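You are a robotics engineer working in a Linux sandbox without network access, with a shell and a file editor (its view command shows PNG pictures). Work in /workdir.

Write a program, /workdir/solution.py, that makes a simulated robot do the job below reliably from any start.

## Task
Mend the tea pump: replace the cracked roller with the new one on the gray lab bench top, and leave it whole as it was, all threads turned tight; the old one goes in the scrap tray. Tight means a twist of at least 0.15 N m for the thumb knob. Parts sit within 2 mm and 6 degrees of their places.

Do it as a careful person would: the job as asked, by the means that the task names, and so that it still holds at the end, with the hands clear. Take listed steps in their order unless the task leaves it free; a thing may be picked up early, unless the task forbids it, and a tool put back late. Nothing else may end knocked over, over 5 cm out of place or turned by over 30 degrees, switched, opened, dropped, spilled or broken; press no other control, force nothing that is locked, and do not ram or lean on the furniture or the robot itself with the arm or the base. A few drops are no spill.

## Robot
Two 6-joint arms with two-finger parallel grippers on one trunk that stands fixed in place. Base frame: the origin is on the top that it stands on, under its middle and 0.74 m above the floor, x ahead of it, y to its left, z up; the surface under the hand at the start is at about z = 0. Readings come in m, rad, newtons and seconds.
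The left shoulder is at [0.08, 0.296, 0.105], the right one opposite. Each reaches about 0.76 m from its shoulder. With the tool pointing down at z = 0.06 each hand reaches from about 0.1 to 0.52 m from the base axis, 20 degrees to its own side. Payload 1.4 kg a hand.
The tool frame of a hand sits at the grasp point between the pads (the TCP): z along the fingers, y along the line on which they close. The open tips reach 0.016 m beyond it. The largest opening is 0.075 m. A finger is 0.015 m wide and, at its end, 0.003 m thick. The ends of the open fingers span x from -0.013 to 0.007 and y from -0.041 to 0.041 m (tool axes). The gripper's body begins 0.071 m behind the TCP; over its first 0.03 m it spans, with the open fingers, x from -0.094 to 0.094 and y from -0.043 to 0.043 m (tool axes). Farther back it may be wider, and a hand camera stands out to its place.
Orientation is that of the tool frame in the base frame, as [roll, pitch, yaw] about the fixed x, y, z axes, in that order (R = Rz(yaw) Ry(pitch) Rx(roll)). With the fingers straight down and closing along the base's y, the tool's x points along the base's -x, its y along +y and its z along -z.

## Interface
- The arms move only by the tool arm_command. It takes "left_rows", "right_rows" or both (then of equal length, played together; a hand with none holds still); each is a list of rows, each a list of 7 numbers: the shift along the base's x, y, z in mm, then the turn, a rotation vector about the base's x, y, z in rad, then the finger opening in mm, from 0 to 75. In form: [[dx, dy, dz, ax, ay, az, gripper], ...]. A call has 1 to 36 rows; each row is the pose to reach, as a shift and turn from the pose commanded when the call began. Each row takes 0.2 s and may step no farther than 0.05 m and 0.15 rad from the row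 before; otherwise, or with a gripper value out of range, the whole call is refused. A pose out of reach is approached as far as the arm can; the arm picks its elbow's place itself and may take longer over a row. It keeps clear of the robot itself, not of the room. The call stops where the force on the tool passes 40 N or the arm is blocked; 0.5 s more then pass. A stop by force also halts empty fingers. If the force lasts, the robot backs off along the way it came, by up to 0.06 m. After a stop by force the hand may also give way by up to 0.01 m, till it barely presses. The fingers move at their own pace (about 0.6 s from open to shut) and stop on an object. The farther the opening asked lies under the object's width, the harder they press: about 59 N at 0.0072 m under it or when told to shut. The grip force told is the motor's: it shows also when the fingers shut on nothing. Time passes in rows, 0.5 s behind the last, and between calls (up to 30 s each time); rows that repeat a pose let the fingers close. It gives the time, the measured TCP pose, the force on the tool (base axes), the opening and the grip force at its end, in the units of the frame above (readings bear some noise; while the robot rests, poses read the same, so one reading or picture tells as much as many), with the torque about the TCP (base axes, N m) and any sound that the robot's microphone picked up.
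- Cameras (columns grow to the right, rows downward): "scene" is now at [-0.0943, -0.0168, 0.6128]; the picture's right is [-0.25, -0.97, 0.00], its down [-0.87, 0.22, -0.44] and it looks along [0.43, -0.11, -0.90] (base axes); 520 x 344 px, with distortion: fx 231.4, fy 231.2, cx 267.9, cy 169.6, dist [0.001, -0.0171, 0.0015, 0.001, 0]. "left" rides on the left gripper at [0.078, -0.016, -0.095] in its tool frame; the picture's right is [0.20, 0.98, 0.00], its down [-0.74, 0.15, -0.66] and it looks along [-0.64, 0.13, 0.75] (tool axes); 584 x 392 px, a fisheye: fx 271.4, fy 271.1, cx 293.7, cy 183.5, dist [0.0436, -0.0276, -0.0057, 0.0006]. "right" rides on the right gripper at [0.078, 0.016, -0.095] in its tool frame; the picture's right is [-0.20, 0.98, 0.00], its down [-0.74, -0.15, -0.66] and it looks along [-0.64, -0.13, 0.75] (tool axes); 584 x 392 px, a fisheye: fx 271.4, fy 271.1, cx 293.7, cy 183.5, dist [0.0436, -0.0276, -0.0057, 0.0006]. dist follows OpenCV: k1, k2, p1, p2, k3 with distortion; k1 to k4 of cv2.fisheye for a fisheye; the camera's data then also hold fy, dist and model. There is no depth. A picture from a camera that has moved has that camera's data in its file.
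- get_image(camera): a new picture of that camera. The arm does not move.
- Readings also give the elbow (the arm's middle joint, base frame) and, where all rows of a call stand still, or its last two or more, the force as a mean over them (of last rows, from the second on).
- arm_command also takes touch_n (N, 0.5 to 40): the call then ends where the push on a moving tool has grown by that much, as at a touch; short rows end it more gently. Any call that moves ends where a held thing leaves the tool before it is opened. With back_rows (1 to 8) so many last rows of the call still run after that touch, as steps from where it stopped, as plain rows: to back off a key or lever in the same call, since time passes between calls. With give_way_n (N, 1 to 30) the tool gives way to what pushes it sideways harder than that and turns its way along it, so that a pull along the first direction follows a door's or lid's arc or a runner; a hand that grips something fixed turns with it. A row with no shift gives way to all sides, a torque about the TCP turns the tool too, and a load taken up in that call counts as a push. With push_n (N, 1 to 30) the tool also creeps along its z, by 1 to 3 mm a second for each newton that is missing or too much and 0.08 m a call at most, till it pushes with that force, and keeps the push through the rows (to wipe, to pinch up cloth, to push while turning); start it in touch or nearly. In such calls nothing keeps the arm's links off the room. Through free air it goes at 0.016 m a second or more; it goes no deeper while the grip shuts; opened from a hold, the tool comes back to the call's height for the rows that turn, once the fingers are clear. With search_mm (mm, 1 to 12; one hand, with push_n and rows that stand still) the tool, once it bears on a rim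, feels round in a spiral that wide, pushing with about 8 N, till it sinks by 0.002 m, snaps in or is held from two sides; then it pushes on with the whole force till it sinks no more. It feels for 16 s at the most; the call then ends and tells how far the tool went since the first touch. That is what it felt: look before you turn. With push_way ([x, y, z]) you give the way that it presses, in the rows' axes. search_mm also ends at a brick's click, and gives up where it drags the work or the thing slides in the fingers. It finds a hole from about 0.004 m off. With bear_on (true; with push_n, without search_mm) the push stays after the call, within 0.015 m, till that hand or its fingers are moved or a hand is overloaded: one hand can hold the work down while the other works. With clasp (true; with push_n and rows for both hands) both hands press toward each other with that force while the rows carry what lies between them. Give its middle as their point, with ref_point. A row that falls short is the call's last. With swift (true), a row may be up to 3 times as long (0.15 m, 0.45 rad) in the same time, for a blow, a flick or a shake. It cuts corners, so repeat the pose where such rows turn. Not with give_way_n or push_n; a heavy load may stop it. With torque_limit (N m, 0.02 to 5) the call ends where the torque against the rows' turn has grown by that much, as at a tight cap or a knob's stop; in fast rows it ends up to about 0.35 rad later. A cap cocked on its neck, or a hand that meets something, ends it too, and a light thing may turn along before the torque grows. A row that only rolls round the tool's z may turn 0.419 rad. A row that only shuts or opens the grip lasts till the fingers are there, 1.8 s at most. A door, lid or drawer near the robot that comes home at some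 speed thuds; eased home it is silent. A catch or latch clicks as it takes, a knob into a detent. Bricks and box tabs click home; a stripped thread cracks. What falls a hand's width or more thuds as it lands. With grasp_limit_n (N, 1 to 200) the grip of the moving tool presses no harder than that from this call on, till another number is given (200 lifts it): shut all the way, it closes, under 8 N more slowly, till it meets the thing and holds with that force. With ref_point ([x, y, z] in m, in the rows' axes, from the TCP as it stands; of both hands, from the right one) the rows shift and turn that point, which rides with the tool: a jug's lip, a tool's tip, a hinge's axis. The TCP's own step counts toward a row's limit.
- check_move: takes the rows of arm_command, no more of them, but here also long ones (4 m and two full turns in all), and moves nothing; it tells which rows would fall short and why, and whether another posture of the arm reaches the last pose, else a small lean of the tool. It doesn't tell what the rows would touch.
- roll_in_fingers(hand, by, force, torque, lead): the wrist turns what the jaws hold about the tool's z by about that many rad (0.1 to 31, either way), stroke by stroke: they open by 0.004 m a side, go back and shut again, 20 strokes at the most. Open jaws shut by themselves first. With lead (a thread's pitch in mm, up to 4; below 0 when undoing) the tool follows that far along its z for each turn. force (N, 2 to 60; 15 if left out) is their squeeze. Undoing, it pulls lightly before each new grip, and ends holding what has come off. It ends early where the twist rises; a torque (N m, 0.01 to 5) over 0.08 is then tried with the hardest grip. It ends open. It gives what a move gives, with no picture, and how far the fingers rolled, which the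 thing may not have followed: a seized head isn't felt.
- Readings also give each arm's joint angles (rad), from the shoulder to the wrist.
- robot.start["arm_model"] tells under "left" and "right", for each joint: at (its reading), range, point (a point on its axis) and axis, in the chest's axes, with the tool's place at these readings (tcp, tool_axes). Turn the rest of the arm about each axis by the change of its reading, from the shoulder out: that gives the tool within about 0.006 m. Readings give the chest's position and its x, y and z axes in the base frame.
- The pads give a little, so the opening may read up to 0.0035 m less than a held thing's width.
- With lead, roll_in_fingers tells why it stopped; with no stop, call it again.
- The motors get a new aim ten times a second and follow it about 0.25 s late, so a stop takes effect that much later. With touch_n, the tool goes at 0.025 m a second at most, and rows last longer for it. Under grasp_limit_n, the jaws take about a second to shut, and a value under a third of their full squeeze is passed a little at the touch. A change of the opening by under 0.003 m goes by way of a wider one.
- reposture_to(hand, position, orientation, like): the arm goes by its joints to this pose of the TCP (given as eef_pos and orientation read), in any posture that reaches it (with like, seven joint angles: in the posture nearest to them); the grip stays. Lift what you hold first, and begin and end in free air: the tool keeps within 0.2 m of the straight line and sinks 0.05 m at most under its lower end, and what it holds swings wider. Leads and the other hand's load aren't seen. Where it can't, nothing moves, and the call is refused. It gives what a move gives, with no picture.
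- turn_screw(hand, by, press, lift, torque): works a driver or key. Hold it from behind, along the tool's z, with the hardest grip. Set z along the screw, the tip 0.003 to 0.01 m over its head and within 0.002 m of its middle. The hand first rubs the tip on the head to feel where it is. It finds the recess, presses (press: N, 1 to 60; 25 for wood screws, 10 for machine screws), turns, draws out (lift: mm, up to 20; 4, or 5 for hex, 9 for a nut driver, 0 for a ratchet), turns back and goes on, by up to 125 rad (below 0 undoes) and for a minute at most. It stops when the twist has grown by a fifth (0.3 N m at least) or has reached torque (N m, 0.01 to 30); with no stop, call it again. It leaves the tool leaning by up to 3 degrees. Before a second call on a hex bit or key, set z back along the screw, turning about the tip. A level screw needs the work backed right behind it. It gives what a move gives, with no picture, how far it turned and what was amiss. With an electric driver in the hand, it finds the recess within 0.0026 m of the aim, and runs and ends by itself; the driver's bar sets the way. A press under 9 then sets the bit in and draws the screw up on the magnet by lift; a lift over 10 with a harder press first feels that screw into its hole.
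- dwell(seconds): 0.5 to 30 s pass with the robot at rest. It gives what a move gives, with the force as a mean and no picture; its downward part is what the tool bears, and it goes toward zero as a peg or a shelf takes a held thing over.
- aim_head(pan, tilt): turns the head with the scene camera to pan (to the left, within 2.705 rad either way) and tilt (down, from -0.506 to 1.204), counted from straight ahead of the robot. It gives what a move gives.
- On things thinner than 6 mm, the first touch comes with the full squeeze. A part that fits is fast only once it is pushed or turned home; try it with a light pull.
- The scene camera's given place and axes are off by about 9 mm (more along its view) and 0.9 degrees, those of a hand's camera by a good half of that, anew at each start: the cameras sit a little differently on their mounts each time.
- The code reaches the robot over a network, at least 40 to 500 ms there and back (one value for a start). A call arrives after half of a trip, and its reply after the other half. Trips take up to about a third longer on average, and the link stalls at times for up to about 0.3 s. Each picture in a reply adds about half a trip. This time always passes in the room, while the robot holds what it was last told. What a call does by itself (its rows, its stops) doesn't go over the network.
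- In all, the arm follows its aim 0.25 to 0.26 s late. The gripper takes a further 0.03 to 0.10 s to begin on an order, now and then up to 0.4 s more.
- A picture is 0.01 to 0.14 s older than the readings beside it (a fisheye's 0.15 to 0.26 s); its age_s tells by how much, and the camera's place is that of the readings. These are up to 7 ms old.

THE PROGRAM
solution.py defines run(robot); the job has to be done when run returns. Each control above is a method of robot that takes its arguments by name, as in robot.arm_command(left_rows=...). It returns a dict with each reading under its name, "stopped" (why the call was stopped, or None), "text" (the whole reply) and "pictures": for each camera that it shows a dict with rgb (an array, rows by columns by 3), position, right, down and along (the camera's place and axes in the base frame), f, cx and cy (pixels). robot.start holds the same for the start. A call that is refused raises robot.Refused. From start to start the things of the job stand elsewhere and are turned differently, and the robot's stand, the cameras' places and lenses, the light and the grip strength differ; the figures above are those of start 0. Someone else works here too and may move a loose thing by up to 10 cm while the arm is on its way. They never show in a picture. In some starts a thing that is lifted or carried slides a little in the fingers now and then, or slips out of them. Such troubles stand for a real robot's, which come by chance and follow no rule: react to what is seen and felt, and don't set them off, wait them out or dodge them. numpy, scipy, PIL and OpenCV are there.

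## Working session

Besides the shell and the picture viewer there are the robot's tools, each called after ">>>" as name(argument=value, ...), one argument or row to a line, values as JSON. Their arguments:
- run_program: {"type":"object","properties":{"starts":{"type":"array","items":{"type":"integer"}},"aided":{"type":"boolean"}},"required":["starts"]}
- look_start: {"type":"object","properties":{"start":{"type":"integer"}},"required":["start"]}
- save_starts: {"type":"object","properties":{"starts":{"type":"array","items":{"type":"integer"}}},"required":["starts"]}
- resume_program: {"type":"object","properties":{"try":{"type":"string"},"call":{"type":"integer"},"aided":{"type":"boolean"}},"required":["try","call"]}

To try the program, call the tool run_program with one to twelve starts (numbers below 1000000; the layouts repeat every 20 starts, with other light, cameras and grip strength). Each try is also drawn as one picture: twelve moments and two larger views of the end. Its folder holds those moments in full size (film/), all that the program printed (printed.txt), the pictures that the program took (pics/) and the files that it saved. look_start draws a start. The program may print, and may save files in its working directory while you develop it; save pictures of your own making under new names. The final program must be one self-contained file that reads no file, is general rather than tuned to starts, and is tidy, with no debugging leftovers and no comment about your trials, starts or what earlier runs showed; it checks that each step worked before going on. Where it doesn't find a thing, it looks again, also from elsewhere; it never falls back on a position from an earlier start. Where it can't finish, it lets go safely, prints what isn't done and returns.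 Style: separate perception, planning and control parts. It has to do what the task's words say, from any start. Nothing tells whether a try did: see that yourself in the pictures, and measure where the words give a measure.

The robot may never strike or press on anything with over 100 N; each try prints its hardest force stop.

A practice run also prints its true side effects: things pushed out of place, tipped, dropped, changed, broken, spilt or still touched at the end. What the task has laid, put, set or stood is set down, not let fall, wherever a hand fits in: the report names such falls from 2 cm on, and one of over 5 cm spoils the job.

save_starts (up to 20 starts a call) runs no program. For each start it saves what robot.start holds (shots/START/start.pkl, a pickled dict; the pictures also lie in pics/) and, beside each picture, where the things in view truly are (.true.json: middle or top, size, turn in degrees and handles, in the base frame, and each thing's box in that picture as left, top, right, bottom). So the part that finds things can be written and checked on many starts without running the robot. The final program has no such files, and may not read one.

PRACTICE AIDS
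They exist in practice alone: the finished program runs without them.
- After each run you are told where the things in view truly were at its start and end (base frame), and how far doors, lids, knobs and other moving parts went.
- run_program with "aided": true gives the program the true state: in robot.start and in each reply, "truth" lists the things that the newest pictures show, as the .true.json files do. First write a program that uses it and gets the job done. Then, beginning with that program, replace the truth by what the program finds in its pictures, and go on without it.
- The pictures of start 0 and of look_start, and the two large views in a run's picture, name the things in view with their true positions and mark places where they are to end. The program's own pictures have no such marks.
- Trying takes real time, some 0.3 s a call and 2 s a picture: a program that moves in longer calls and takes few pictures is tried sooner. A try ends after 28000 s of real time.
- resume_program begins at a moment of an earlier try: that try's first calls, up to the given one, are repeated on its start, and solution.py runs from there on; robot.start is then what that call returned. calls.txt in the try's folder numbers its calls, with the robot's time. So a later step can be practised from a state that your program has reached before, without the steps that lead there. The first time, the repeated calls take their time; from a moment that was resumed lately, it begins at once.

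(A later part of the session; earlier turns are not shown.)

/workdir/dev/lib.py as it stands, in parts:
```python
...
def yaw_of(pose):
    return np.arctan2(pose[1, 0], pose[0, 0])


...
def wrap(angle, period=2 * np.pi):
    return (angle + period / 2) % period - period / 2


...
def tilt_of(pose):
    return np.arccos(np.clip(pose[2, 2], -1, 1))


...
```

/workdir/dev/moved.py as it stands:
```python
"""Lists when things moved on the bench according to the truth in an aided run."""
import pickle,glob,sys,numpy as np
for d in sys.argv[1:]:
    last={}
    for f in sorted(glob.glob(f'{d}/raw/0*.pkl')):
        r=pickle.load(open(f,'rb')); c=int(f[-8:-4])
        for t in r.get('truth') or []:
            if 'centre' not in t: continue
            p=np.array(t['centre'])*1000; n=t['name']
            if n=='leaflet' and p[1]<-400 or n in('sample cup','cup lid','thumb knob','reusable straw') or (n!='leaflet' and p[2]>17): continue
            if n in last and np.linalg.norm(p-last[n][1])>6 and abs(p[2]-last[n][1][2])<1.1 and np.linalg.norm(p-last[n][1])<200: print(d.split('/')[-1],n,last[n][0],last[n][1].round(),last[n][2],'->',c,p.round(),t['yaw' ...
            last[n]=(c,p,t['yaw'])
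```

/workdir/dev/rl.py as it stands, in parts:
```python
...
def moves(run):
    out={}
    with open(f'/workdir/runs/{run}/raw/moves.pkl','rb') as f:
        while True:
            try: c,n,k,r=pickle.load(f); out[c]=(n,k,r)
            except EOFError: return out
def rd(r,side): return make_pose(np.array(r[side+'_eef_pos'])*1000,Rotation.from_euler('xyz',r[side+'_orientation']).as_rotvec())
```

>>> run_program(
  starts=[7,8,9,10,11,12,13,14,16,17,18,19],
  aided=true,
)

```text
start 7: the program ran to its end; ended at 922 s after 377 calls; force stops 0; side effects: none; picture: runs/013_start7/film.png
truly, at the start (base frame, m): roller middle [0.184, 0.128, 0.012], turned -130.0 degrees; rotor disc middle [0.235, -0.125, 0.093], turned -90.0 degrees; bearing bridge middle [0.235, -0.125, 0.112], turned -90.0 degrees; thumb knob middle [0.235, -0.069, 0.123], turned -90.0 degrees; thumb knob middle [0.235, -0.181, 0.123], turned -90.0 degrees; cracked roller middle [0.216, -0.125, 0.077], turned -90.0 degrees; scrap tray top [0.233, -0.32, 0.004], turned -74.0 degrees; scrap tray middle [0.233, -0.32, 0.013], turned -74.0 degrees; sample cup middle [0.385, -0.433, 0.049], turned -90.0 degrees; cup lid middle [0.28, -0.427, 0.007], turned -90.0 degrees; cup lid middle [0.193, -0.427, 0.007], turned -90.0 degrees; sample cup middle [0.385, -0.508, 0.049], turned -90.0 degrees; leaflet middle [0.484, -0.132, 0.133], turned -98.0 degrees; sample cup middle [0.385, -0.583, 0.049], turned -90.0 degrees; tasting board middle [0.235, -0.645, 0.016], turned -90.0 degrees; sample cup middle [0.385, -0.658, 0.049], turned -90.0 degrees
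truly, at the end (base frame, m): roller middle [0.216, -0.125, 0.077], turned -160.0 degrees; rotor disc middle [0.235, -0.125, 0.093], turned -90.0 degrees; bearing bridge middle [0.234, -0.126, 0.112], turned -90.0 degrees; thumb knob middle [0.235, -0.069, 0.123], turned -91.0 degrees; thumb knob middle [0.235, -0.181, 0.123], turned -66.0 degrees; cracked roller middle [0.233, -0.32, 0.016], turned -45.0 degrees; scrap tray top [0.233, -0.32, 0.004], turned -74.0 degrees; scrap tray middle [0.233, -0.32, 0.013], turned -74.0 degrees; cup lid middle [0.28, -0.427, 0.007], turned -90.0 degrees; cup lid middle [0.193, -0.427, 0.007], turned -90.0 degrees; sample cup middle [0.385, -0.433, 0.049], turned -90.0 degrees; sample cup middle [0.385, -0.508, 0.049], turned -90.0 degrees; leaflet middle [0.484, -0.132, 0.133], turned -98.0 degrees; sample cup middle [0.385, -0.583, 0.049], turned -90.0 degrees; tasting board middle [0.235, -0.645, 0.016], turned -90.0 degrees; sample cup middle [0.385, -0.658, 0.049], turned -90.0 degrees

start 8: the program ran to its end; ended at 974 s after 351 calls; force stops 0; side effects: none; picture: runs/013_start8/film.png
truly, at the start (base frame, m): roller middle [0.402, 0.085, 0.012], turned 115.0 degrees; rotor disc middle [0.285, -0.025, 0.093], turned -90.0 degrees; bearing bridge middle [0.285, -0.025, 0.112], turned -90.0 degrees; thumb knob middle [0.285, 0.031, 0.123], turned -90.0 degrees; thumb knob middle [0.285, -0.081, 0.123], turned -90.0 degrees; cracked roller middle [0.266, -0.025, 0.077], turned -90.0 degrees; scrap tray top [0.253, -0.182, 0.004], turned -76.0 degrees; sample cup middle [0.435, -0.333, 0.049], turned -90.0 degrees; cup lid middle [0.33, -0.327, 0.007], turned -90.0 degrees; sample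 cup middle [0.435, -0.408, 0.049], turned -90.0 degrees; cup lid middle [0.243, -0.327, 0.007], turned -90.0 degrees; sample cup middle [0.435, -0.483, 0.049], turned -90.0 degrees; scrap tray middle [0.253, -0.182, 0.013], turned -76.0 degrees; sample cup middle [0.435, -0.558, 0.049], turned -90.0 degrees; tasting board middle [0.285, -0.545, 0.016], turned -90.0 degrees; leaflet middle [0.581, -0.056, 0.133], turned -85.0 degrees
truly, at the end (base frame, m): roller middle [0.266, -0.025, 0.077], turned 160.0 degrees; roller middle [0.294, -0.042, 0.077], turned -90.0 degrees; rotor disc middle [0.285, -0.025, 0.093], turned -90.0 degrees; bearing bridge middle [0.285, -0.024, 0.112], turned -90.0 degrees; shaft collar middle [0.285, -0.025, 0.102], turned -61.0 degrees; thumb knob middle [0.285, 0.031, 0.123], turned 17.0 degrees; thumb knob middle [0.285, -0.081, 0.123], turned -44.0 degrees; cracked roller middle [0.254, -0.181, 0.016], turned 166.0 degrees; scrap tray top [0.253, -0.182, 0.004], turned -76.0 degrees; cup lid middle [0.243, -0.327, 0.007], turned -90.0 degrees; cup lid middle [0.33, -0.327, 0.007], turned -90.0 degrees; scrap tray middle [0.253, -0.182, 0.013], turned -76.0 degrees; sample cup middle [0.435, -0.333, 0.049], turned -90.0 degrees; tasting board middle [0.285, -0.545, 0.016], turned -90.0 degrees; sample cup middle [0.435, -0.483, 0.049], turned -90.0 degrees; sample cup middle [0.435, -0.558, 0.049], turned -90.0 degrees

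start 9: the program ran to its end; ended at 1127 s after 419 calls; force stops 0; side effects: none; picture: runs/013_start9/film.png
truly, at the start (base frame, m): roller middle [0.296, 0.1, 0.012], turned -9.0 degrees; roller middle [0.294, -0.009, 0.077], turned -90.0 degrees; rotor disc middle [0.285, -0.025, 0.093], turned -90.0 degrees; bearing bridge middle [0.285, -0.025, 0.112], turned -90.0 degrees; thumb knob middle [0.285, 0.031, 0.123], turned -90.0 degrees; thumb knob middle [0.285, -0.081, 0.123], turned -90.0 degrees; cracked roller middle [0.266, -0.025, 0.077], turned -90.0 degrees; scrap tray top [0.263, -0.17, 0.004], turned -101.0 degrees; sample cup middle [0.435, -0.333, 0.049], turned -90.0 degrees; cup lid middle [0.33, -0.327, 0.007], turned -90.0 degrees; sample cup middle [0.435, -0.408, 0.049], turned -90.0 degrees; cup lid middle [0.243, -0.327, 0.007], turned -90.0 degrees; sample cup middle [0.435, -0.483, 0.049], turned -90.0 degrees; scrap tray middle [0.263, -0.17, 0.013], turned -101.0 degrees; leaflet middle [0.51, 0.026, 0.133], turned -82.0 degrees; sample cup middle [0.435, -0.558, 0.049], turned -90.0 degrees
truly, at the end (base frame, m): roller middle [0.266, -0.025, 0.077], turned -24.0 degrees; roller middle [0.295, -0.041, 0.077], turned -90.0 degrees; rotor disc middle [0.285, -0.025, 0.093], turned 150.0 degrees; bearing bridge middle [0.285, -0.025, 0.112], turned -91.0 degrees; shaft collar middle [0.285, -0.025, 0.102], turned 107.0 degrees; thumb knob middle [0.285, 0.031, 0.123], turned -25.0 degrees; thumb knob middle [0.285, -0.081, 0.123], turned -18.0 degrees; cracked roller middle [0.262, -0.169, 0.016], turned 150.0 degrees; scrap tray top [0.263, -0.17, 0.004], turned -101.0 degrees; cup lid middle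 [0.243, -0.327, 0.007], turned -90.0 degrees; cup lid middle [0.33, -0.327, 0.007], turned -90.0 degrees; scrap tray middle [0.263, -0.17, 0.013], turned -101.0 degrees; sample cup middle [0.435, -0.333, 0.049], turned -90.0 degrees; sample cup middle [0.435, -0.408, 0.049], turned -90.0 degrees; sample cup middle [0.435, -0.483, 0.049], turned -90.0 degrees; tasting board middle [0.285, -0.545, 0.016], turned -90.0 degrees

start 10: the program ran to its end; ended at 642 s after 278 calls; force stops 0; side effects: none; picture: runs/013_start10/film.png
truly, at the start (base frame, m): roller middle [0.179, -0.016, 0.012], turned 156.0 degrees; rotor disc middle [0.285, 0.075, 0.093], turned -90.0 degrees; bearing bridge middle [0.285, 0.075, 0.112], turned -90.0 degrees; thumb knob middle [0.285, 0.131, 0.123], turned -90.0 degrees; thumb knob middle [0.285, 0.019, 0.123], turned -90.0 degrees; cracked roller middle [0.266, 0.075, 0.077], turned -90.0 degrees; scrap tray top [0.255, -0.103, 0.004], turned -92.0 degrees; sample cup middle [0.435, -0.308, 0.049], turned -90.0 degrees; sample cup middle [0.435, -0.233, 0.049], turned -90.0 degrees; sample cup middle [0.435, -0.383, 0.049], turned -90.0 degrees; cup lid middle [0.33, -0.227, 0.007], turned -90.0 degrees; sample cup middle [0.435, -0.458, 0.049], turned -90.0 degrees; leaflet middle [0.558, 0.185, 0.133], turned -82.0 degrees; cup lid middle [0.243, -0.227, 0.007], turned -90.0 degrees; tasting board middle [0.285, -0.445, 0.016], turned -90.0 degrees; scrap tray middle [0.255, -0.103, 0.013], turned -92.0 degrees
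truly, at the end (base frame, m): roller middle [0.266, 0.075, 0.077], turned -100.0 degrees; roller middle [0.295, 0.059, 0.077], turned -90.0 degrees; roller middle [0.294, 0.091, 0.077], turned -90.0 degrees; rotor disc middle [0.285, 0.075, 0.093], turned -90.0 degrees; bearing bridge middle [0.269, 0.267, 0.004], turned 30.0 degrees; shaft collar middle [0.174, 0.123, 0.005], turned -150.0 degrees; thumb knob middle [0.157, 0.059, 0.007], turned -135.0 degrees; thumb knob middle [0.316, 0.22, 0.007], turned -118.0 degrees; cracked roller middle [0.257, -0.104, 0.016], turned 135.0 degrees; scrap tray top [0.255, -0.103, 0.004], turned -92.0 degrees; cup lid middle [0.243, -0.227, 0.007], turned -90.0 degrees; cup lid middle [0.33, -0.227, 0.007], turned -90.0 degrees; sample cup middle [0.435, -0.308, 0.049], turned -90.0 degrees; tasting board middle [0.285, -0.445, 0.016], turned -90.0 degrees; sample cup middle [0.435, -0.233, 0.049], turned -90.0 degrees; sample cup middle [0.435, -0.383, 0.049], turned -90.0 degrees
Setback: the new roller is not where it was.
Setback: the shaft collar is not where it was.
Setback: the shaft collar is not where it was.
Setback: the shaft collar is not where it was.
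Setback: the shaft collar is not where it was.
Setback: the shaft collar is not where it was.
MISHAP all attempts with the shaft collar failed

start 11: the program ran to its end; ended at 695 s after 282 calls; force stops 0; side effects: none; picture: runs/013_start11/film.png
truly, at the start (base frame, m): roller middle [0.306, 0.084, 0.012], turned -102.0 degrees; rotor disc middle [0.235, -0.075, 0.093], turned -90.0 degrees; bearing bridge middle [0.235, -0.075, 0.112], turned -90.0 degrees; thumb knob middle [0.235, -0.019, 0.123], turned -90.0 degrees; thumb knob middle [0.235, -0.131, 0.123], turned -90.0 degrees; cracked roller middle [0.216, -0.075, 0.077], turned -90.0 degrees; scrap tray top [0.269, -0.242, 0.004], turned -73.0 degrees; sample cup middle [0.385, -0.383, 0.049], turned -90.0 degrees; sample cup middle [0.385, -0.458, 0.049], turned -90.0 degrees; scrap tray middle [0.269, -0.242, 0.013], turned -73.0 degrees; cup lid middle [0.28, -0.377, 0.007], turned -90.0 degrees; sample cup middle [0.385, -0.533, 0.049], turned -90.0 degrees; cup lid middle [0.193, -0.377, 0.007], turned -90.0 degrees; leaflet middle [0.455, -0.015, 0.133], turned -88.0 degrees; sample cup middle [0.385, -0.608, 0.049], turned -90.0 degrees; leaflet middle [0.579, -0.595, 0.133], turned -90.0 degrees
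truly, at the end (base frame, m): roller middle [0.216, -0.075, 0.077], turned 93.0 degrees; roller middle [0.244, -0.091, 0.077], turned -91.0 degrees; roller middle [0.244, -0.058, 0.077], turned -90.0 degrees; rotor disc middle [0.235, -0.075, 0.093], turned -91.0 degrees; bearing bridge middle [0.234, 0.036, 0.004], turned 1.0 degrees; shaft collar middle [0.235, -0.075, 0.102], turned -104.0 degrees; thumb knob middle [0.109, -0.059, 0.007], turned -71.0 degrees; thumb knob middle [0.124, 0.02, 0.007], turned -40.0 degrees; cracked roller middle [0.27, -0.242, 0.016], turned 46.0 degrees; scrap tray top [0.269, -0.242, 0.004], turned -73.0 degrees; scrap tray middle [0.269, -0.242, 0.013], turned -73.0 degrees; cup lid middle [0.28, -0.377, 0.007], turned -90.0 degrees; cup lid middle [0.193, -0.377, 0.007], turned -90.0 degrees; sample cup middle [0.385, -0.383, 0.049], turned -90.0 degrees; leaflet middle [0.455, -0.015, 0.133], turned -88.0 degrees; sample cup middle [0.385, -0.458, 0.049], turned -90.0 degrees
Setback: the bridge is not where it was.
Setback: no hand gets at the bridge.
Setback: no hand gets at the bridge.
Setback: no hand gets at the bridge.
Setback: no hand gets at the bridge.
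MISHAP all attempts with the bridge failed

start 12: the program ran to its end; ended at 1039 s after 366 calls; force stops 0; side effects: none; picture: runs/013_start12/film.png
truly, at the start (base frame, m): roller middle [0.066, -0.065, 0.012], turned -85.0 degrees; rotor disc middle [0.185, -0.075, 0.093], turned -90.0 degrees; bearing bridge middle [0.185, -0.075, 0.112], turned -90.0 degrees; thumb knob middle [0.185, -0.019, 0.123], turned -90.0 degrees; thumb knob middle [0.185, -0.131, 0.123], turned -90.0 degrees; cracked roller middle [0.166, -0.075, 0.077], turned -90.0 degrees; scrap tray top [0.168, -0.233, 0.004], turned -89.0 degrees; sample cup middle [0.335, -0.383, 0.049], turned -90.0 degrees; sample cup middle [0.335, -0.458, 0.049], turned -90.0 degrees; cup lid middle [0.23, -0.377, 0.007], turned -90.0 degrees; leaflet middle [0.457, 0.074, 0.133], turned -103.0 degrees; sample cup middle [0.335, -0.533, 0.049], turned -90.0 degrees; scrap tray middle [0.168, -0.233, 0.013], turned -89.0 degrees; leaflet middle [0.529, -0.595, 0.133], turned -90.0 degrees; sample cup middle [0.335, -0.608, 0.049], turned -90.0 degrees; tasting board middle [0.185, -0.595, 0.016], turned -90.0 degrees
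truly, at the end (base frame, m): roller middle [0.166, -0.075, 0.077], turned 97.0 degrees; roller middle [0.194, -0.091, 0.077], turned -90.0 degrees; roller middle [0.194, -0.058, 0.077], turned -90.0 degrees; rotor disc middle [0.185, -0.075, 0.093], turned -90.0 degrees; bearing bridge middle [0.185, -0.075, 0.112], turned -90.0 degrees; shaft collar middle [0.185, -0.075, 0.102], turned -85.0 degrees; thumb knob middle [0.185, -0.019, 0.123], turned -50.0 degrees; thumb knob middle [0.185, -0.131, 0.123], turned -65.0 degrees; cracked roller middle [0.17, -0.233, 0.016], turned 120.0 degrees; scrap tray top [0.168, -0.233, 0.004], turned -89.0 degrees; sample cup middle [0.335, -0.383, 0.049], turned -90.0 degrees; cup lid middle [0.23, -0.377, 0.007], turned -90.0 degrees; scrap tray middle [0.168, -0.233, 0.013], turned -89.0 degrees; cup lid middle [0.143, -0.377, 0.007], turned -90.0 degrees; sample cup middle [0.335, -0.458, 0.049], turned -90.0 degrees; sample cup middle [0.335, -0.533, 0.049], turned -90.0 degrees

start 13: the program ran to its end; ended at 963 s after 358 calls; force stops 0; side effects: none; picture: runs/013_start13/film.png
truly, at the start (base frame, m): roller middle [0.159, 0.051, 0.012], turned -124.0 degrees; rotor disc middle [0.285, 0.075, 0.093], turned -90.0 degrees; bearing bridge middle [0.285, 0.075, 0.112], turned -90.0 degrees; thumb knob middle [0.285, 0.131, 0.123], turned -90.0 degrees; thumb knob middle [0.285, 0.019, 0.123], turned -90.0 degrees; cracked roller middle [0.266, 0.075, 0.077], turned -90.0 degrees; scrap tray top [0.289, -0.097, 0.004], turned -62.0 degrees; sample cup middle [0.435, -0.308, 0.049], turned -90.0 degrees; sample cup middle [0.435, -0.233, 0.049], turned -90.0 degrees; sample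 cup middle [0.435, -0.383, 0.049], turned -90.0 degrees; cup lid middle [0.33, -0.227, 0.007], turned -90.0 degrees; sample cup middle [0.435, -0.458, 0.049], turned -90.0 degrees; cup lid middle [0.243, -0.227, 0.007], turned -90.0 degrees; tasting board middle [0.285, -0.445, 0.016], turned -90.0 degrees; scrap tray middle [0.289, -0.097, 0.013], turned -62.0 degrees; leaflet middle [0.557, 0.084, 0.133], turned -88.0 degrees
truly, at the end (base frame, m): roller middle [0.266, 0.075, 0.077], turned -48.0 degrees; roller middle [0.295, 0.058, 0.077], turned -90.0 degrees; rotor disc middle [0.285, 0.075, 0.093], turned 31.0 degrees; bearing bridge middle [0.285, 0.075, 0.112], turned -90.0 degrees; thumb knob middle [0.285, 0.131, 0.123], turned -126.0 degrees; thumb knob middle [0.285, 0.019, 0.123], turned -43.0 degrees; cracked roller middle [0.289, -0.098, 0.016], turned -45.0 degrees; scrap tray top [0.289, -0.097, 0.004], turned -62.0 degrees; cup lid middle [0.243, -0.227, 0.007], turned -90.0 degrees; cup lid middle [0.33, -0.227, 0.007], turned -90.0 degrees; sample cup middle [0.435, -0.308, 0.049], turned -90.0 degrees; tasting board middle [0.285, -0.445, 0.016], turned -90.0 degrees; sample cup middle [0.435, -0.233, 0.049], turned -90.0 degrees; sample cup middle [0.435, -0.383, 0.049], turned -90.0 degrees; sample cup middle [0.435, -0.458, 0.049], turned -90.0 degrees; scrap tray middle [0.289, -0.097, 0.013], turned -62.0 degrees

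start 14: the program ran to its end; ended at 893 s after 353 calls; force stops 0; side effects: none; picture: runs/013_start14/film.png
truly, at the start (base frame, m): roller middle [0.257, 0.162, 0.012], turned -12.0 degrees; rotor disc middle [0.285, -0.025, 0.093], turned -90.0 degrees; bearing bridge middle [0.285, -0.025, 0.112], turned -90.0 degrees; thumb knob middle [0.285, 0.031, 0.123], turned -90.0 degrees; thumb knob middle [0.285, -0.081, 0.123], turned -90.0 degrees; cracked roller middle [0.266, -0.025, 0.077], turned -90.0 degrees; scrap tray top [0.297, -0.218, 0.004], turned -93.0 degrees; sample cup middle [0.435, -0.333, 0.049], turned -90.0 degrees; cup lid middle [0.33, -0.327, 0.007], turned -90.0 degrees; sample cup middle [0.435, -0.408, 0.049], turned -90.0 degrees; scrap tray middle [0.297, -0.218, 0.013], turned -93.0 degrees; cup lid middle [0.243, -0.327, 0.007], turned -90.0 degrees; sample cup middle [0.435, -0.483, 0.049], turned -90.0 degrees; leaflet middle [0.56, 0.106, 0.133], turned -87.0 degrees; sample cup middle [0.435, -0.558, 0.049], turned -90.0 degrees; tasting board middle [0.285, -0.545, 0.016], turned -90.0 degrees
truly, at the end (base frame, m): roller middle [0.266, -0.025, 0.077], turned 78.0 degrees; roller middle [0.294, -0.042, 0.077], turned -90.0 degrees; roller middle [0.294, -0.009, 0.077], turned -90.0 degrees; rotor disc middle [0.285, -0.025, 0.093], turned -90.0 degrees; bearing bridge middle [0.285, -0.025, 0.112], turned -90.0 degrees; shaft collar middle [0.285, -0.025, 0.102], turned -103.0 degrees; thumb knob middle [0.285, 0.031, 0.123], turned -78.0 degrees; thumb knob middle [0.285, -0.081, 0.123], turned -33.0 degrees; cracked roller middle [0.298, -0.218, 0.016], turned -75.0 degrees; scrap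 tray top [0.297, -0.218, 0.004], turned -93.0 degrees; cup lid middle [0.243, -0.327, 0.007], turned -90.0 degrees; cup lid middle [0.33, -0.327, 0.007], turned -90.0 degrees; scrap tray middle [0.297, -0.218, 0.013], turned -93.0 degrees; sample cup middle [0.435, -0.333, 0.049], turned -90.0 degrees; sample cup middle [0.435, -0.408, 0.049], turned -90.0 degrees; sample cup middle [0.435, -0.483, 0.049], turned -90.0 degrees

start 16: the program ran to its end; ended at 1254 s after 512 calls; force stops 0; side effects: none; picture: runs/013_start16/film.png
truly, at the start (base frame, m): roller middle [0.431, 0.157, 0.012], turned -76.0 degrees; rotor disc middle [0.285, 0.075, 0.093], turned -90.0 degrees; bearing bridge middle [0.285, 0.075, 0.112], turned -90.0 degrees; thumb knob middle [0.285, 0.131, 0.123], turned -90.0 degrees; thumb knob middle [0.285, 0.019, 0.123], turned -90.0 degrees; cracked roller middle [0.266, 0.075, 0.077], turned -90.0 degrees; scrap tray top [0.286, -0.071, 0.004], turned -88.0 degrees; sample cup middle [0.435, -0.308, 0.049], turned -90.0 degrees; sample cup middle [0.435, -0.233, 0.049], turned -90.0 degrees; sample cup middle [0.435, -0.383, 0.049], turned -90.0 degrees; cup lid middle [0.33, -0.227, 0.007], turned -90.0 degrees; sample cup middle [0.435, -0.458, 0.049], turned -90.0 degrees; cup lid middle [0.243, -0.227, 0.007], turned -90.0 degrees; tasting board middle [0.285, -0.445, 0.016], turned -90.0 degrees; leaflet middle [0.596, 0.153, 0.133], turned -98.0 degrees; leaflet middle [0.629, -0.445, 0.133], turned -90.0 degrees
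truly, at the end (base frame, m): roller middle [0.266, 0.075, 0.077], turned 43.0 degrees; roller middle [0.295, 0.059, 0.077], turned -90.0 degrees; rotor disc middle [0.285, 0.075, 0.093], turned -90.0 degrees; bearing bridge middle [0.285, 0.075, 0.112], turned -90.0 degrees; thumb knob middle [0.285, 0.131, 0.123], turned -49.0 degrees; thumb knob middle [0.285, 0.019, 0.123], turned -106.0 degrees; cracked roller middle [0.286, -0.073, 0.016], turned -104.0 degrees; scrap tray top [0.286, -0.071, 0.004], turned -88.0 degrees; scrap tray middle [0.286, -0.071, 0.013], turned -88.0 degrees; cup lid middle [0.243, -0.227, 0.007], turned -90.0 degrees; cup lid middle [0.33, -0.227, 0.007], turned -90.0 degrees; tasting board middle [0.285, -0.445, 0.016], turned -90.0 degrees; sample cup middle [0.435, -0.308, 0.049], turned -90.0 degrees; sample cup middle [0.435, -0.383, 0.049], turned -90.0 degrees; sample cup middle [0.435, -0.233, 0.049], turned -90.0 degrees; sample cup middle [0.435, -0.458, 0.049], turned -90.0 degrees
Setback: the shaft collar is not where it was.
Setback: the thumb knob does not get tight.
Setback: the thumb knob is lost.
Setback: the thumb knob is lost.
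Setback: the thumb knob is lost.
Setback: the thumb knob is lost.
MISHAP all attempts with the thumb knob failed

start 17: the program ran to its end; ended at 966 s after 380 calls; force stops 0; side effects: none; picture: runs/013_start17/film.png
truly, at the start (base frame, m): roller middle [0.137, 0.209, 0.012], turned -82.0 degrees; rotor disc middle [0.285, 0.075, 0.093], turned -90.0 degrees; bearing bridge middle [0.285, 0.075, 0.112], turned -90.0 degrees; thumb knob middle [0.285, 0.131, 0.123], turned -90.0 degrees; thumb knob middle [0.285, 0.019, 0.123], turned -90.0 degrees; cracked roller middle [0.266, 0.075, 0.077], turned -90.0 degrees; scrap tray top [0.205, -0.083, 0.004], turned -113.0 degrees; sample cup middle [0.435, -0.308, 0.049], turned -90.0 degrees; sample cup middle [0.435, -0.233, 0.049], turned -90.0 degrees; sample cup middle [0.435, -0.383, 0.049], turned -90.0 degrees; cup lid middle [0.33, -0.227, 0.007], turned -90.0 degrees; sample cup middle [0.435, -0.458, 0.049], turned -90.0 degrees; cup lid middle [0.243, -0.227, 0.007], turned -90.0 degrees; tasting board middle [0.285, -0.445, 0.016], turned -90.0 degrees; leaflet middle [0.629, -0.445, 0.133], turned -90.0 degrees; reusable straw middle [0.445, -0.558, 0.055], turned -90.0 degrees
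truly, at the end (base frame, m): roller middle [0.266, 0.075, 0.077], turned -98.0 degrees; roller middle [0.294, 0.059, 0.077], turned -90.0 degrees; roller middle [0.294, 0.092, 0.077], turned -90.0 degrees; rotor disc middle [0.285, 0.075, 0.093], turned -90.0 degrees; bearing bridge middle [0.284, 0.075, 0.112], turned -90.0 degrees; thumb knob middle [0.285, 0.131, 0.123], turned -83.0 degrees; thumb knob middle [0.285, 0.019, 0.123], turned -76.0 degrees; cracked roller middle [0.205, -0.083, 0.016], turned 90.0 degrees; scrap tray top [0.205, -0.083, 0.004], turned -113.0 degrees; cup lid middle [0.243, -0.227, 0.007], turned -90.0 degrees; cup lid middle [0.33, -0.227, 0.007], turned -90.0 degrees; tasting board middle [0.285, -0.445, 0.016], turned -90.0 degrees; sample cup middle [0.435, -0.308, 0.049], turned -90.0 degrees; sample cup middle [0.435, -0.233, 0.049], turned -90.0 degrees; sample cup middle [0.435, -0.383, 0.049], turned -90.0 degrees; scrap tray middle [0.205, -0.083, 0.013], turned -113.0 degrees

start 18: the program ran to its end; ended at 1192 s after 473 calls; force stops 0; side effects: none; picture: runs/013_start18/film.png
truly, at the start (base frame, m): roller middle [0.28, 0.106, 0.012], turned -137.0 degrees; rotor disc middle [0.285, -0.025, 0.093], turned -90.0 degrees; bearing bridge middle [0.285, -0.025, 0.112], turned -90.0 degrees; thumb knob middle [0.285, 0.031, 0.123], turned -90.0 degrees; thumb knob middle [0.285, -0.081, 0.123], turned -90.0 degrees; scrap tray top [0.284, -0.174, 0.004], turned -113.0 degrees; sample cup middle [0.435, -0.333, 0.049], turned -90.0 degrees; cup lid middle [0.33, -0.327, 0.007], turned -90.0 degrees; sample cup middle [0.435, -0.408, 0.049], turned -90.0 degrees; cup lid middle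 [0.243, -0.327, 0.007], turned -90.0 degrees; scrap tray middle [0.284, -0.174, 0.013], turned -113.0 degrees; sample cup middle [0.435, -0.483, 0.049], turned -90.0 degrees; sample cup middle [0.435, -0.558, 0.049], turned -90.0 degrees; tasting board middle [0.285, -0.545, 0.016], turned -90.0 degrees; leaflet middle [0.579, -0.054, 0.133], turned -99.0 degrees; leaflet middle [0.629, -0.545, 0.133], turned -90.0 degrees
truly, at the end (base frame, m): roller middle [0.266, -0.025, 0.077], turned 57.0 degrees; roller middle [0.294, -0.041, 0.077], turned -90.0 degrees; rotor disc middle [0.285, -0.026, 0.093], turned -90.0 degrees; bearing bridge middle [0.285, -0.025, 0.112], turned -90.0 degrees; shaft collar middle [0.285, -0.025, 0.102], turned 121.0 degrees; thumb knob middle [0.285, 0.031, 0.123], turned -95.0 degrees; thumb knob middle [0.171, -0.074, 0.007], turned -94.0 degrees; cracked roller middle [0.283, -0.174, 0.016], turned 149.0 degrees; scrap tray top [0.284, -0.174, 0.004], turned -113.0 degrees; cup lid middle [0.243, -0.327, 0.007], turned -90.0 degrees; cup lid middle [0.33, -0.327, 0.007], turned -90.0 degrees; scrap tray middle [0.284, -0.174, 0.013], turned -113.0 degrees; sample cup middle [0.435, -0.333, 0.049], turned -90.0 degrees; sample cup middle [0.435, -0.408, 0.049], turned -90.0 degrees; sample cup middle [0.435, -0.483, 0.049], turned -90.0 degrees; tasting board middle [0.285, -0.545, 0.016], turned -90.0 degrees
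Setback: the bridge left the fingers.
Setback: the thumb knob does not get tight.
Setback: the thumb knob is lost.
Setback: the thumb knob is lost.
Setback: the thumb knob is lost.
Setback: the thumb knob is lost.
MISHAP all attempts with the thumb knob failed

start 19: the program ran to its end; ended at 1248 s after 487 calls; force stops 0; side effects: none; picture: runs/013_start19/film.png
truly, at the start (base frame, m): roller middle [0.156, 0.099, 0.012], turned -159.0 degrees; rotor disc middle [0.285, 0.075, 0.093], turned -90.0 degrees; bearing bridge middle [0.285, 0.075, 0.112], turned -90.0 degrees; thumb knob middle [0.285, 0.131, 0.123], turned -90.0 degrees; thumb knob middle [0.285, 0.019, 0.123], turned -90.0 degrees; cracked roller middle [0.266, 0.075, 0.077], turned -90.0 degrees; scrap tray top [0.224, -0.09, 0.004], turned 59.0 degrees; sample cup middle [0.435, -0.308, 0.049], turned -90.0 degrees; sample cup middle [0.435, -0.233, 0.049], turned -90.0 degrees; sample cup middle [0.435, -0.383, 0.049], turned -90.0 degrees; cup lid middle [0.33, -0.227, 0.007], turned -90.0 degrees; sample cup middle [0.435, -0.458, 0.049], turned -90.0 degrees; cup lid middle [0.243, -0.227, 0.007], turned -90.0 degrees; tasting board middle [0.285, -0.445, 0.016], turned -90.0 degrees; leaflet middle [0.629, -0.445, 0.133], turned -90.0 degrees; reusable straw middle [0.445, -0.558, 0.055], turned -90.0 degrees
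truly, at the end (base frame, m): roller middle [0.266, 0.075, 0.077], turned -99.0 degrees; roller middle [0.294, 0.059, 0.077], turned -90.0 degrees; roller middle [0.294, 0.092, 0.077], turned -90.0 degrees; rotor disc middle [0.285, 0.075, 0.093], turned -90.0 degrees; bearing bridge middle [0.284, 0.075, 0.112], turned -90.0 degrees; thumb knob middle [0.285, 0.131, 0.123], turned -30.0 degrees; thumb knob middle [0.285, 0.019, 0.123], turned -76.0 degrees; cracked roller middle [0.224, -0.09, 0.016], turned 105.0 degrees; scrap tray top [0.224, -0.09, 0.004], turned 59.0 degrees; cup lid middle [0.243, -0.227, 0.007], turned -90.0 degrees; scrap tray middle [0.224, -0.09, 0.013], turned 59.0 degrees; cup lid middle [0.33, -0.227, 0.007], turned -90.0 degrees; tasting board middle [0.285, -0.445, 0.016], turned -90.0 degrees; sample cup middle [0.435, -0.308, 0.049], turned -90.0 degrees; sample cup middle [0.435, -0.383, 0.049], turned -90.0 degrees; sample cup middle [0.435, -0.233, 0.049], turned -90.0 degrees
Setback: the thumb knob does not get tight.
Setback: the thumb knob is lost.
Setback: the thumb knob is lost.
Setback: the thumb knob is lost.
Setback: the thumb knob is lost.
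MISHAP all attempts with the thumb knob failed
```

```bash
cd /workdir/runs; grep -n "tighten\|torque\|pull\|MISHAP" 013_start19/log.txt | tail -48 | cut -c1-170; grep -h "] pull" 013_start*/log.txt | awk '{printf "%s/%s ", $3,$4}'
```

```text
36:[41] pull 0.18 0.41 [ -2.6   2.9 -10.5]
38:[44] pull 5.51 6.08 [-0.9  1.  -1.5]
71:[72] pull 0.26 0.24 [-0.6  1.4 -5.9]
73:[75] pull 5.78 7.12 [-1.   1.1 -0.6]
336:[298] pull 0.36 0.31 [-2.1  1.4 -8.5]
345:[308]    TEXT arm_command stopped in row 19 (left hand): the torque grew by the amount asked; the commanded pose is now the measured one
346:[308] tighten -13.85 [ 0.75  0.51 -0.41  0.19  0.27 -0.  ]
348:[312] tighten -55.55 [-1.28 -0.39 -0.52 -0.06 -0.05 -0.  ]
350:[315]    TEXT arm_command stopped in row 3 (left hand): the torque grew by the amount asked; the commanded pose is now the measured one
351:[315] tighten 58.63 [ 1.71 -0.34  0.57 -0.04  0.04  0.  ]
353:[318]    TEXT arm_command stopped in row 4 (left hand): the torque grew by the amount asked; the commanded pose is now the measured one
354:[318] tighten 58.74 [ 0.89 -0.33  0.78 -0.21  0.04  0.  ]
383:[345] pull 0.65 0.38 [-1.5  1.2 -5.5]
392:[356] tighten -56.86 [-0.26  0.01 -0.19  0.3  -0.45  0.  ]
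395:[360] tighten -60.72 [-19.61  -0.55   1.5    0.3   -4.63   0.01]
398:[364] tighten -42.97 [-21.03   0.43   1.62  -0.08  -5.11  -0.  ]
401:[369] tighten -27.44 [-21.66   1.66   2.85  -0.24  -4.89  -0.01]
403:[374] tighten -58.26 [-7.2  -0.04  2.19 -0.49 -1.73 -0.01]
405:[378] tighten -57.55 [-0.57  0.43  0.19 -0.44 -0.33 -0.  ]
408:[383] tighten -60.55 [-20.94   1.54   2.01  -1.52  -4.93  -0.07]
411:[388] tighten -18.81 [-21.37   0.96   1.17   0.73  -4.76   0.03]
414:[394] tighten -20.77 [-22.49   0.05   2.53  -0.42  -5.14  -0.02]
417:[399] tighten -9.83 [-22.66  -0.76   1.6    1.05  -5.19   0.05]
419:[404] tighten -58.95 [-7.43  0.27  2.54 -1.12 -1.84 -0.02]
422:[409] tighten -21.4 [-22.48  -0.53   2.74  -0.15  -5.53  -0.01]
425:[415] tighten -17.89 [-21.64  -1.65   2.92   0.41  -5.     0.02]
428:[420] tighten -13.46 [-22.79   0.13   2.17   0.08  -5.05   0.  ]
431:[425] tighten -26.69 [-21.62   0.69   1.48  -0.4   -5.07  -0.02]
434:[429] tighten -19.03 [-19.64  -0.1    3.19   0.62  -4.59   0.02]
437:[433] tighten -15.76 [-23.2   -0.55   1.78  -0.12  -5.2   -0.01]
440:[438] tighten -24.92 [-23.71  -0.31   1.64   0.03  -5.77   0.  ]
443:[443] tighten -16.28 [-20.71   1.06   2.52  -0.41  -5.02  -0.02]
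444:[443] MISHAP the thumb knob does not get tight
470:[454] MISHAP the thumb knob is lost
496:[465] MISHAP the thumb knob is lost
522:[476] MISHAP the thumb knob is lost
548:[487] MISHAP the thumb knob is lost
0.21/-0.12 3.9/7.6 0.04/0.07 6.1/6.98 0.28/0.61 4.5/7.2 0.34/0.6 5.89/5.79 0.4/0.53 5.41/6.58 0.04/0.56 4.12/6.95 0.24/0.54 0.73/0.67 0.33/0.46 5.0/6.49 0.23/0.47 5.7/7.59 0.37/0.67 0.37/0.49 0.31/0.29 4.36/8.15 0.69/0.42 5.3/7.19 0.51/0.34 0.38/0.53 0.12/0.48 5.71/7.49 0.38/0.22 5.21/7.82 0.5/0.49 0.34/0.57 0.3/0.41 4.64/7.56 0.2/0.32 4.4/7.95 0.58/0.52 0.66/0.58 0.27/0.37 4.08/5.39 0.28/0.34 6.51/6.79 0.34/0.54 0.18/0.41 5.51/6.08 0.26/0.24 5.78/7.12 0.36/0.31 0.65/0.38 0.22/0.31 5.38/6.95 0.22/0.33 5.08/5.79 0.81/0.38 0.69/0.44 0.11/0.16 5.29/7.09 0.24/0.45 5.5/7.0 0.31/0.23 0.43/0.43 -0.01/0.54 5.79/6.99 0.69/0.47 5.62/7.28 0.48/0.56 0.11/0.4 
```

```bash
cd /workdir/dev && cat > t2.py <<'E'
from rl import *
import sys
for run in sys.argv[1:]:
    M=moves(run); prev=None; out=[]; last=0
    for c,(n,k,r) in M.items():
        if n=='arm_command' and 'torque_limit' in k:
            side='left' if 'left_rows' in k else 'right'
            turned=np.degrees(wrap(yaw_of(rd(r,side))-yaw_of(rd(prev,side))))
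            if c-last>12: out.append(f"\n  {side} lean {np.degrees(np.pi-tilt_of(rd(prev,side))):.0f} F{prev[side+'_finger_force']}:"); cnt=0
            last=c; cnt+=1
            if cnt<8: out.append(f"[{turned:.0f}{'S' if r['stopped'] else ''} {prev[side+'_wrist_torque'][2]:.2f}>{r[side+'_wrist_torque'][2]:.2f}]")
        prev=r
    print(run,*out)
E
python t2.py 013_start{7,8,9,12,13,14,16,17,18,19}
```

```text
013_start7 
  right lean 8 F44.2: [-52S -0.01>-0.03] [-117 0.02>0.21] [-117 0.10>0.27] [-117 0.02>0.32] [-2S 0.01>-0.11] [-2S -0.02>-0.11] 
  right lean 2 F42.6: [-58S 0.03>-0.02] [-1S 0.01>-0.06]
013_start8 
  left lean 14 F41.1: [-43S 0.01>-0.05] [-2S 0.00>-0.15] 
  right lean 10 F40.2: [-52S -0.02>0.03] [-47S 0.02>-0.03] [-17S -0.02>0.01]
013_start9 
  left lean 7 F42.7: [-57S -0.01>0.01] [-2S 0.02>-0.09] 
  right lean 9 F43.3: [-41S 0.01>-0.05] [-118 -0.03>0.23] [-117 -0.02>0.35] [-118 -0.03>0.35] [-117 -0.04>0.38] [-117 -0.06>0.37] [-116 -0.02>0.48]
013_start12 
  right lean 3 F44.4: [-45S -0.02>-0.03] [-3S 0.03>-0.05] 
  right lean 3 F44.7: [-51S 0.00>-0.02] [-3S -0.05>-0.13]
013_start13 
  left lean 1 F42.5: [-58S 0.04>-0.05] [-87S -0.02>-0.02] [-1S 0.05>-0.04] 
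  left lean 8 F42.0: [-44S 0.03>0.05] [-4S -0.05>-0.13]
013_start14 
  right lean 20 F41.7: [-34S 0.02>0.02] [-3S 0.06>-0.10] 
  right lean 4 F42.0: [-34S 0.01>-0.03] [-19S 0.00>-0.06]
013_start16 
  left lean 6 F40.6: [-70S -0.01>0.01] [-7S -0.04>-0.03] 
  left lean 14 F40.1: [-117 -0.03>0.28] [-2S 0.04>-0.15] [-74S 0.02>0.02] [-64S -0.04>-0.09] [-116 0.04>0.46] [-83S 0.02>-0.07] [-79S -0.02>-0.03]
013_start17 
  left lean 3 F41.5: [-53S 0.00>-0.13] [-120S 0.01>0.01] [-67S -0.02>-0.01] [-67S 0.00>-0.02] [-92S -0.02>-0.02] [-88S -0.01>-0.05] [-105S -0.04>-0.01] 
  left lean 9 F41.6: [-117 0.03>0.53] [-117 0.01>0.42] [-117 0.04>0.38] [-2S -0.02>-0.13] [-2S -0.01>-0.15]
013_start18 
  left lean 14 F41.6: [-48S 0.02>-0.07] [-112S 0.08>-0.03] [-118 0.00>0.06] [-106S 0.00>0.04] [-91S 0.06>-0.04] [-93S 0.07>-0.02] [-93S 0.03>-0.02]
013_start19 
  left lean 1 F44.1: [-74S -0.06>-0.12] [-116 0.01>0.43] [-1S -0.03>-0.18] [-2S -0.05>-0.20] 
  left lean 15 F43.3: [-116 0.01>0.39] [-120S 0.05>0.01] [-103S -0.05>-0.03] [-87S 0.05>-0.04] [-118 -0.03>0.44] [-117 -0.02>0.44] [-120S -0.03>-0.04]
```

```bash
cd /workdir/dev && cat > t3.py <<'E'
from rl import *
import sys
for run in sys.argv[1:]:
    M=moves(run); out=[]; last=0
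    for c,(n,k,r) in M.items():
        if n=='arm_command' and k.get('swift') and k.get('grasp_limit_n')==18:
            side='left' if 'left_rows' in k else 'right'
            if c-last>12: out.append(f"\n  {side}")
            last=c; out.append(f"{r[side+'_wrist_torque'][2]:.2f}")
    print(run,*out)
E
python t3.py 013_start{7,8,9,12,14,16,17,18,19}; grep -n "MISHAP" -B8 ../runs/013_start18/log.txt | grep -v "confirm\|look " | cut -c1-200 | head -24
```

```text
013_start7 
  right 0.05 0.09 0.01 0.04 0.03 0.04 0.06 0.05 0.04 
  right 0.05 0.02 0.03 0.04 0.05 0.06 0.06 -0.02 0.05
013_start8 
  left 0.02 0.02 0.05 0.02 0.08 0.03 0.03 0.04 0.03 
  right 0.05 0.00 -0.05 0.03 0.07 0.03 0.11 0.00 0.03
013_start9 
  left 0.01 0.00 0.02 0.02 0.03 0.00 0.06 -0.01 0.06 
  right 0.01 0.10 0.03 0.01 0.06 0.04 0.04 0.08 0.05
013_start12 
  right 0.07 0.06 0.01 0.08 0.05 0.02 0.04 0.05 0.02 
  right 0.02 0.09 0.01 0.02 0.05 0.04 0.02 0.04 0.03
013_start14 
  right -0.04 0.05 0.07 0.01 0.00 0.02 0.07 0.03 0.04 
  right -0.01 0.02 0.08 -0.01 0.02 0.06 0.06 -0.04 0.02
013_start16 
  left 0.05 0.10 0.05 0.01 0.03 0.05 0.02 0.03 0.08 
  left 0.05 0.05 0.08 -0.02 0.04 0.03 0.03 0.00 -0.03
013_start17 
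  left 0.05 0.00 0.03 0.05 -0.01 0.04 0.05 0.03 0.05 
  left 0.01 0.00 0.04 0.03 0.05 0.03 0.03 0.01 0.08
013_start18 
  left -0.01 0.02 0.02 -0.02 0.02 0.02 0.02 0.03 0.07
013_start19 
  left 0.03 0.05 0.03 0.02 0.03 0.04 0.01 0.02 0.04 
  left -0.01 0.01 0.03 -0.02 0.02 0.00 0.02 0.03 0.08
302-[267] settled [-0.41 -0.28  1.88]
305-[271] settled [-0.08 -0.7   0.52]
306-[272] took bridge 31.6 [-0.59 -0.    0.72]
307-[273]    TEXT arm_command stopped in row 10 (right hand): the held thing left the tool; the commanded pose is now the measured one
308:[273] MISHAP the bridge left the fingers
--
428-[419]    TEXT arm_command stopped in row 19 (left hand): the held thing left the tool; the commanded pose is now the measured one
429-[419] tighten -10.4 [-21.45   1.08   3.13   0.67  -4.88   0.03]
430-[422] settled [ 0.14 -0.15  0.38]
431-[424]    TEXT arm_command stopped in row 20 (left hand): the held thing left the tool; the commanded pose is now the measured one
432-[424] tighten -13.14 [-21.99  -0.     2.04   0.54  -5.11   0.02]
433-[427] settled [-0.8   0.36  0.22]
434-[429]    TEXT arm_command stopped in row 21 (left hand): the held thing left the tool; the commanded pose is now the measured one
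435-[429] tighten -19.6 [-20.7    1.14   2.15  -0.28  -4.93  -0.01]
436:[429] MISHAP the thumb knob does not get tight
--
445-[438]       lag [ 0.08  2.57 -1.07]
453:[440] MISHAP the thumb knob is lost
--
463-[449]       lag [ 0.51 -0.09 -1.23]
471:[451] MISHAP the thumb knob is lost
--
481-[460]       lag [-1.04 -0.74 -0.39]
489:[462] MISHAP the thumb knob is lost
```

```bash
cd /workdir/runs && for n in 10 11 16; do echo == $n; grep -n "MISHAP" -B9 013_start$n/log.txt | grep -v "lag" | cut -c1-190 | head -21; done; cd ../dev; python moved.py ../runs/013_start*
```

```text
== 10
197-[168] confirm new roller 49 71 0.58 [-107.34  -92.35    0.22    0.02   -0.03    0.  ] TRUE [-106.  -91.   12.] 156.0 0
198-[170] look left 65 103 innov [ 0.95  0.36  0.05 -0.03  0.05 -0.04] at [-105.74  -90.43   48.3 ]
199-[170] confirm new roller 25 71 0.42 [-105.94  -87.37   -0.25    0.01    0.01    0.01] TRUE [-106.  -91.   12.] 156.0 0
200-[170] confirm new roller 34 71 0.75 [-107.62  -92.88   -0.01    0.01   -0.02    0.01] TRUE [-106.  -91.   12.] 156.0 0
201-[170] confirm new roller 15 40 0.17 [  12.03 -113.65   -0.67    0.     -0.01    0.  ] TRUE [ 10. -16.  77.] -90.0 0
202-[170] confirm new roller 10 71 0.25 [-94.89 -69.77  -0.12   0.    -0.01   0.01] TRUE [-106.  -91.   12.] 156.0 0
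203-[170] confirm new roller 10 67 0.0 [-129.49 -180.88    0.29    0.      0.01   -0.  ] TRUE [-106.  -91.   12.] 156.0 0
204-[170] confirm new roller 3 71 0.0 [-121.75 -152.19    0.14    0.      0.      0.  ] TRUE [-106.  -91.   12.] 156.0 0
205-[170] confirm new roller 7 61 0.08 [ -35.6  -100.56    0.59    0.01    0.01   -0.  ] TRUE [-106.  -91.   12.] 156.0 0
206:[170] MISHAP the new roller is not where it was
--
276-[232] look left 131 212 innov [-0.38 -0.17  0.03  0.15  0.13  0.15] at [-109.01   51.17   34.33]
277-[232] confirm shaft collar 47 65 1.0 [-110.84   48.71   -0.22   -0.01   -0.    -60.05] TRUE [-111.   48.    5.] -150.0 0
278-[232] settled [1.07 1.07 1.96]
279-[234] look left 81 182 innov [-0.07 -0.47  0.42  0.13 -0.05  0.04] at [-109.33   49.39   17.33]
280-[234] confirm shaft collar 36 65 1.0 [-111.33   48.11   -0.05   -0.01    0.01  -60.06] TRUE [-111.   48.    5.] -150.0 0
281-[234] confirm shaft collar 36 65 1.0 [-111.26   48.24    0.11   -0.01    0.01   -0.01] TRUE [-111.   48.    5.] -150.0 0
282-[234] confirm shaft collar 2 65 0.17 [-194.5   130.49   -0.21    0.01    0.     -0.  ] TRUE [-111.   48.    5.] -150.0 0
283-[234] confirm shaft collar 5 45 0.42 [-29.74  89.25   0.09   0.     0.     0.  ] TRUE [-111.   48.    5.] -150.0 0
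284-[234] confirm shaft collar 6 44 0.5 [-10.79  88.09   0.18   0.     0.    -0.  ] TRUE [-111.   48.    5.] -150.0 0
285:[234] MISHAP the shaft collar is not where it was
== 11
295-[258] confirm bridge 123 134 0.69 [-65.04 160.6    0.29  -0.05  -0.06  90.15] TRUE [-64. 159.   4.] 0.0 0
296-[260] look right 37 55 innov [ 0.46  0.51  0.1  -0.04  0.05 -0.03] at [-63.4  160.21  33.37]
297-[260] confirm bridge 3 136 0.03 [-63.47 162.9    0.17   0.     0.    89.29] TRUE [ -1. 111.   4.] 1.0 0
298-[260] confirm bridge 22 104 0.27 [-86.95 120.92  -0.19  -0.    -0.    66.68] TRUE [ -1. 111.   4.] 1.0 0
299-[260] confirm bridge 26 82 0.12 [-38.3  109.22  -2.04   0.01  -0.02  91.72] TRUE [ -1. 111.   4.] 1.0 0
300-[260] confirm bridge 37 76 0.8 [-58.38 110.12  -1.16   0.06   0.01  90.66] TRUE [ -1. 111.   4.] 1.0 0
301-[260] confirm bridge 16 102 0.25 [-103.61  127.8    -0.2     0.      0.     68.62] TRUE [ -1. 111.   4.] 1.0 0
302-[260] confirm bridge 36 86 0.29 [-18.99 109.83  -0.47  -0.02  -0.01  91.48] TRUE [ -1. 111.   4.] 1.0 0
303-[260] confirm bridge 15 65 0.33 [-30.88  91.93   0.14   0.01  -0.    61.38] TRUE [ -1. 111.   4.] 1.0 0
304:[260] MISHAP the bridge is not where it was
308-[267] look left 193 223 innov [-0.1   0.97 -0.17 -0.18 -0.29 -0.09] at [-63.89 162.8  169.73]
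309-[267] confirm bridge 85 140 0.53 [ -0.33 111.14  -0.33   0.04   0.06  91.03] TRUE [ -1. 111.   4.] 1.0 0
310-[267] plan bridge None inf
311:[267] MISHAP no hand gets at the bridge
314-[272] look left 255 287 innov [-0.46 -1.24 -0.37 -0.04 -0.23  0.16] at [ -1.82 109.42 173.68]
315-[272] confirm bridge 95 130 0.5 [ -0.62 110.99  -0.57   0.01   0.    90.95] TRUE [ -1. 111.   4.] 1.0 0
316-[272] plan bridge None inf
317:[272] MISHAP no hand gets at the bridge
320-[277] look left 252 285 innov [-0.16 -0.97 -0.29 -0.01 -0.19  0.12] at [ -1.37 111.88 171.79]
321-[277] confirm bridge 97 131 0.53 [ -0.65 110.91  -0.56   0.01   0.    90.92] TRUE [ -1. 111.   4.] 1.0 0
322-[277] plan bridge None inf
== 16
264-[233] look left 110 194 innov [ 0.19 -0.02  0.21 -0.02 -0.13 -0.01] at [-127.18   45.05   79.43]
265-[233] confirm shaft collar 64 65 1.0 [-128.43   48.25   -1.12   -0.     -0.01  -60.21] TRUE [-128.   49.    5.] -150.0 0
266-[235] look left 108 184 innov [-0.28 -0.39  0.01 -0.02  0.01  0.  ] at [-127.59   49.03   32.22]
267-[235] confirm shaft collar 41 65 1.0 [-128.04   48.43   -0.44   -0.     -0.01  -60.2 ] TRUE [-128.   49.    5.] -150.0 0
268-[235] settled [-0.36 -0.76  0.07]
269-[237] look left 79 166 innov [ 0.05 -0.11 -0.13 -0.   -0.01 -0.1 ] at [-127.78   48.84   17.6 ]
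270-[237] confirm shaft collar 38 65 1.0 [-128.17   48.35   -0.44   -0.01   -0.01  -60.21] TRUE [-128.   49.    5.] -150.0 0
271-[237] confirm shaft collar 37 65 1.0 [-128.12   48.52   -0.24   -0.01   -0.01   -0.01] TRUE [-128.   49.    5.] -150.0 0
272:[237] MISHAP the shaft collar is not where it was
--
473-[457] settled [0.28 0.85 0.53]
474-[459]    TEXT arm_command stopped in row 20 (left hand): the held thing left the tool; the commanded pose is now the measured one
475-[459] tighten -18.18 [-21.74  -0.5    1.54   0.21  -4.97   0.01]
476-[461] settled [-0.24  0.13  0.62]
477-[463]    TEXT arm_command stopped in row 22 (left hand): the held thing left the tool; the commanded pose is now the measured one
478-[463] tighten -24.75 [-21.02  -0.53   2.36  -0.2   -4.86  -0.01]
479-[466] settled [0.42 1.17 0.34]
480-[468]    TEXT arm_command stopped in row 22 (left hand): the held thing left the tool; the commanded pose is now the measured one
481-[468] tighten -24.7 [-21.58  -0.5    2.31   0.08  -4.97   0.  ]
482:[468] MISHAP the thumb knob does not get tight
--
013_start11 bearing bridge 258 [171.  84.   4.] 0.0 -> 260 [234.  36.   4.] 1.0
013_start12 leaflet 87 [457.  74. 133.] -103.0 -> 89 [455.  82. 133.] -104.0
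013_start12 leaflet 144 [455.  82. 133.] -104.0 -> 146 [444. 107. 133.] -107.0
013_start18 roller 177 [280. 106.  12.] -137.0 -> 179 [205. 142.  12.] -138.0
```

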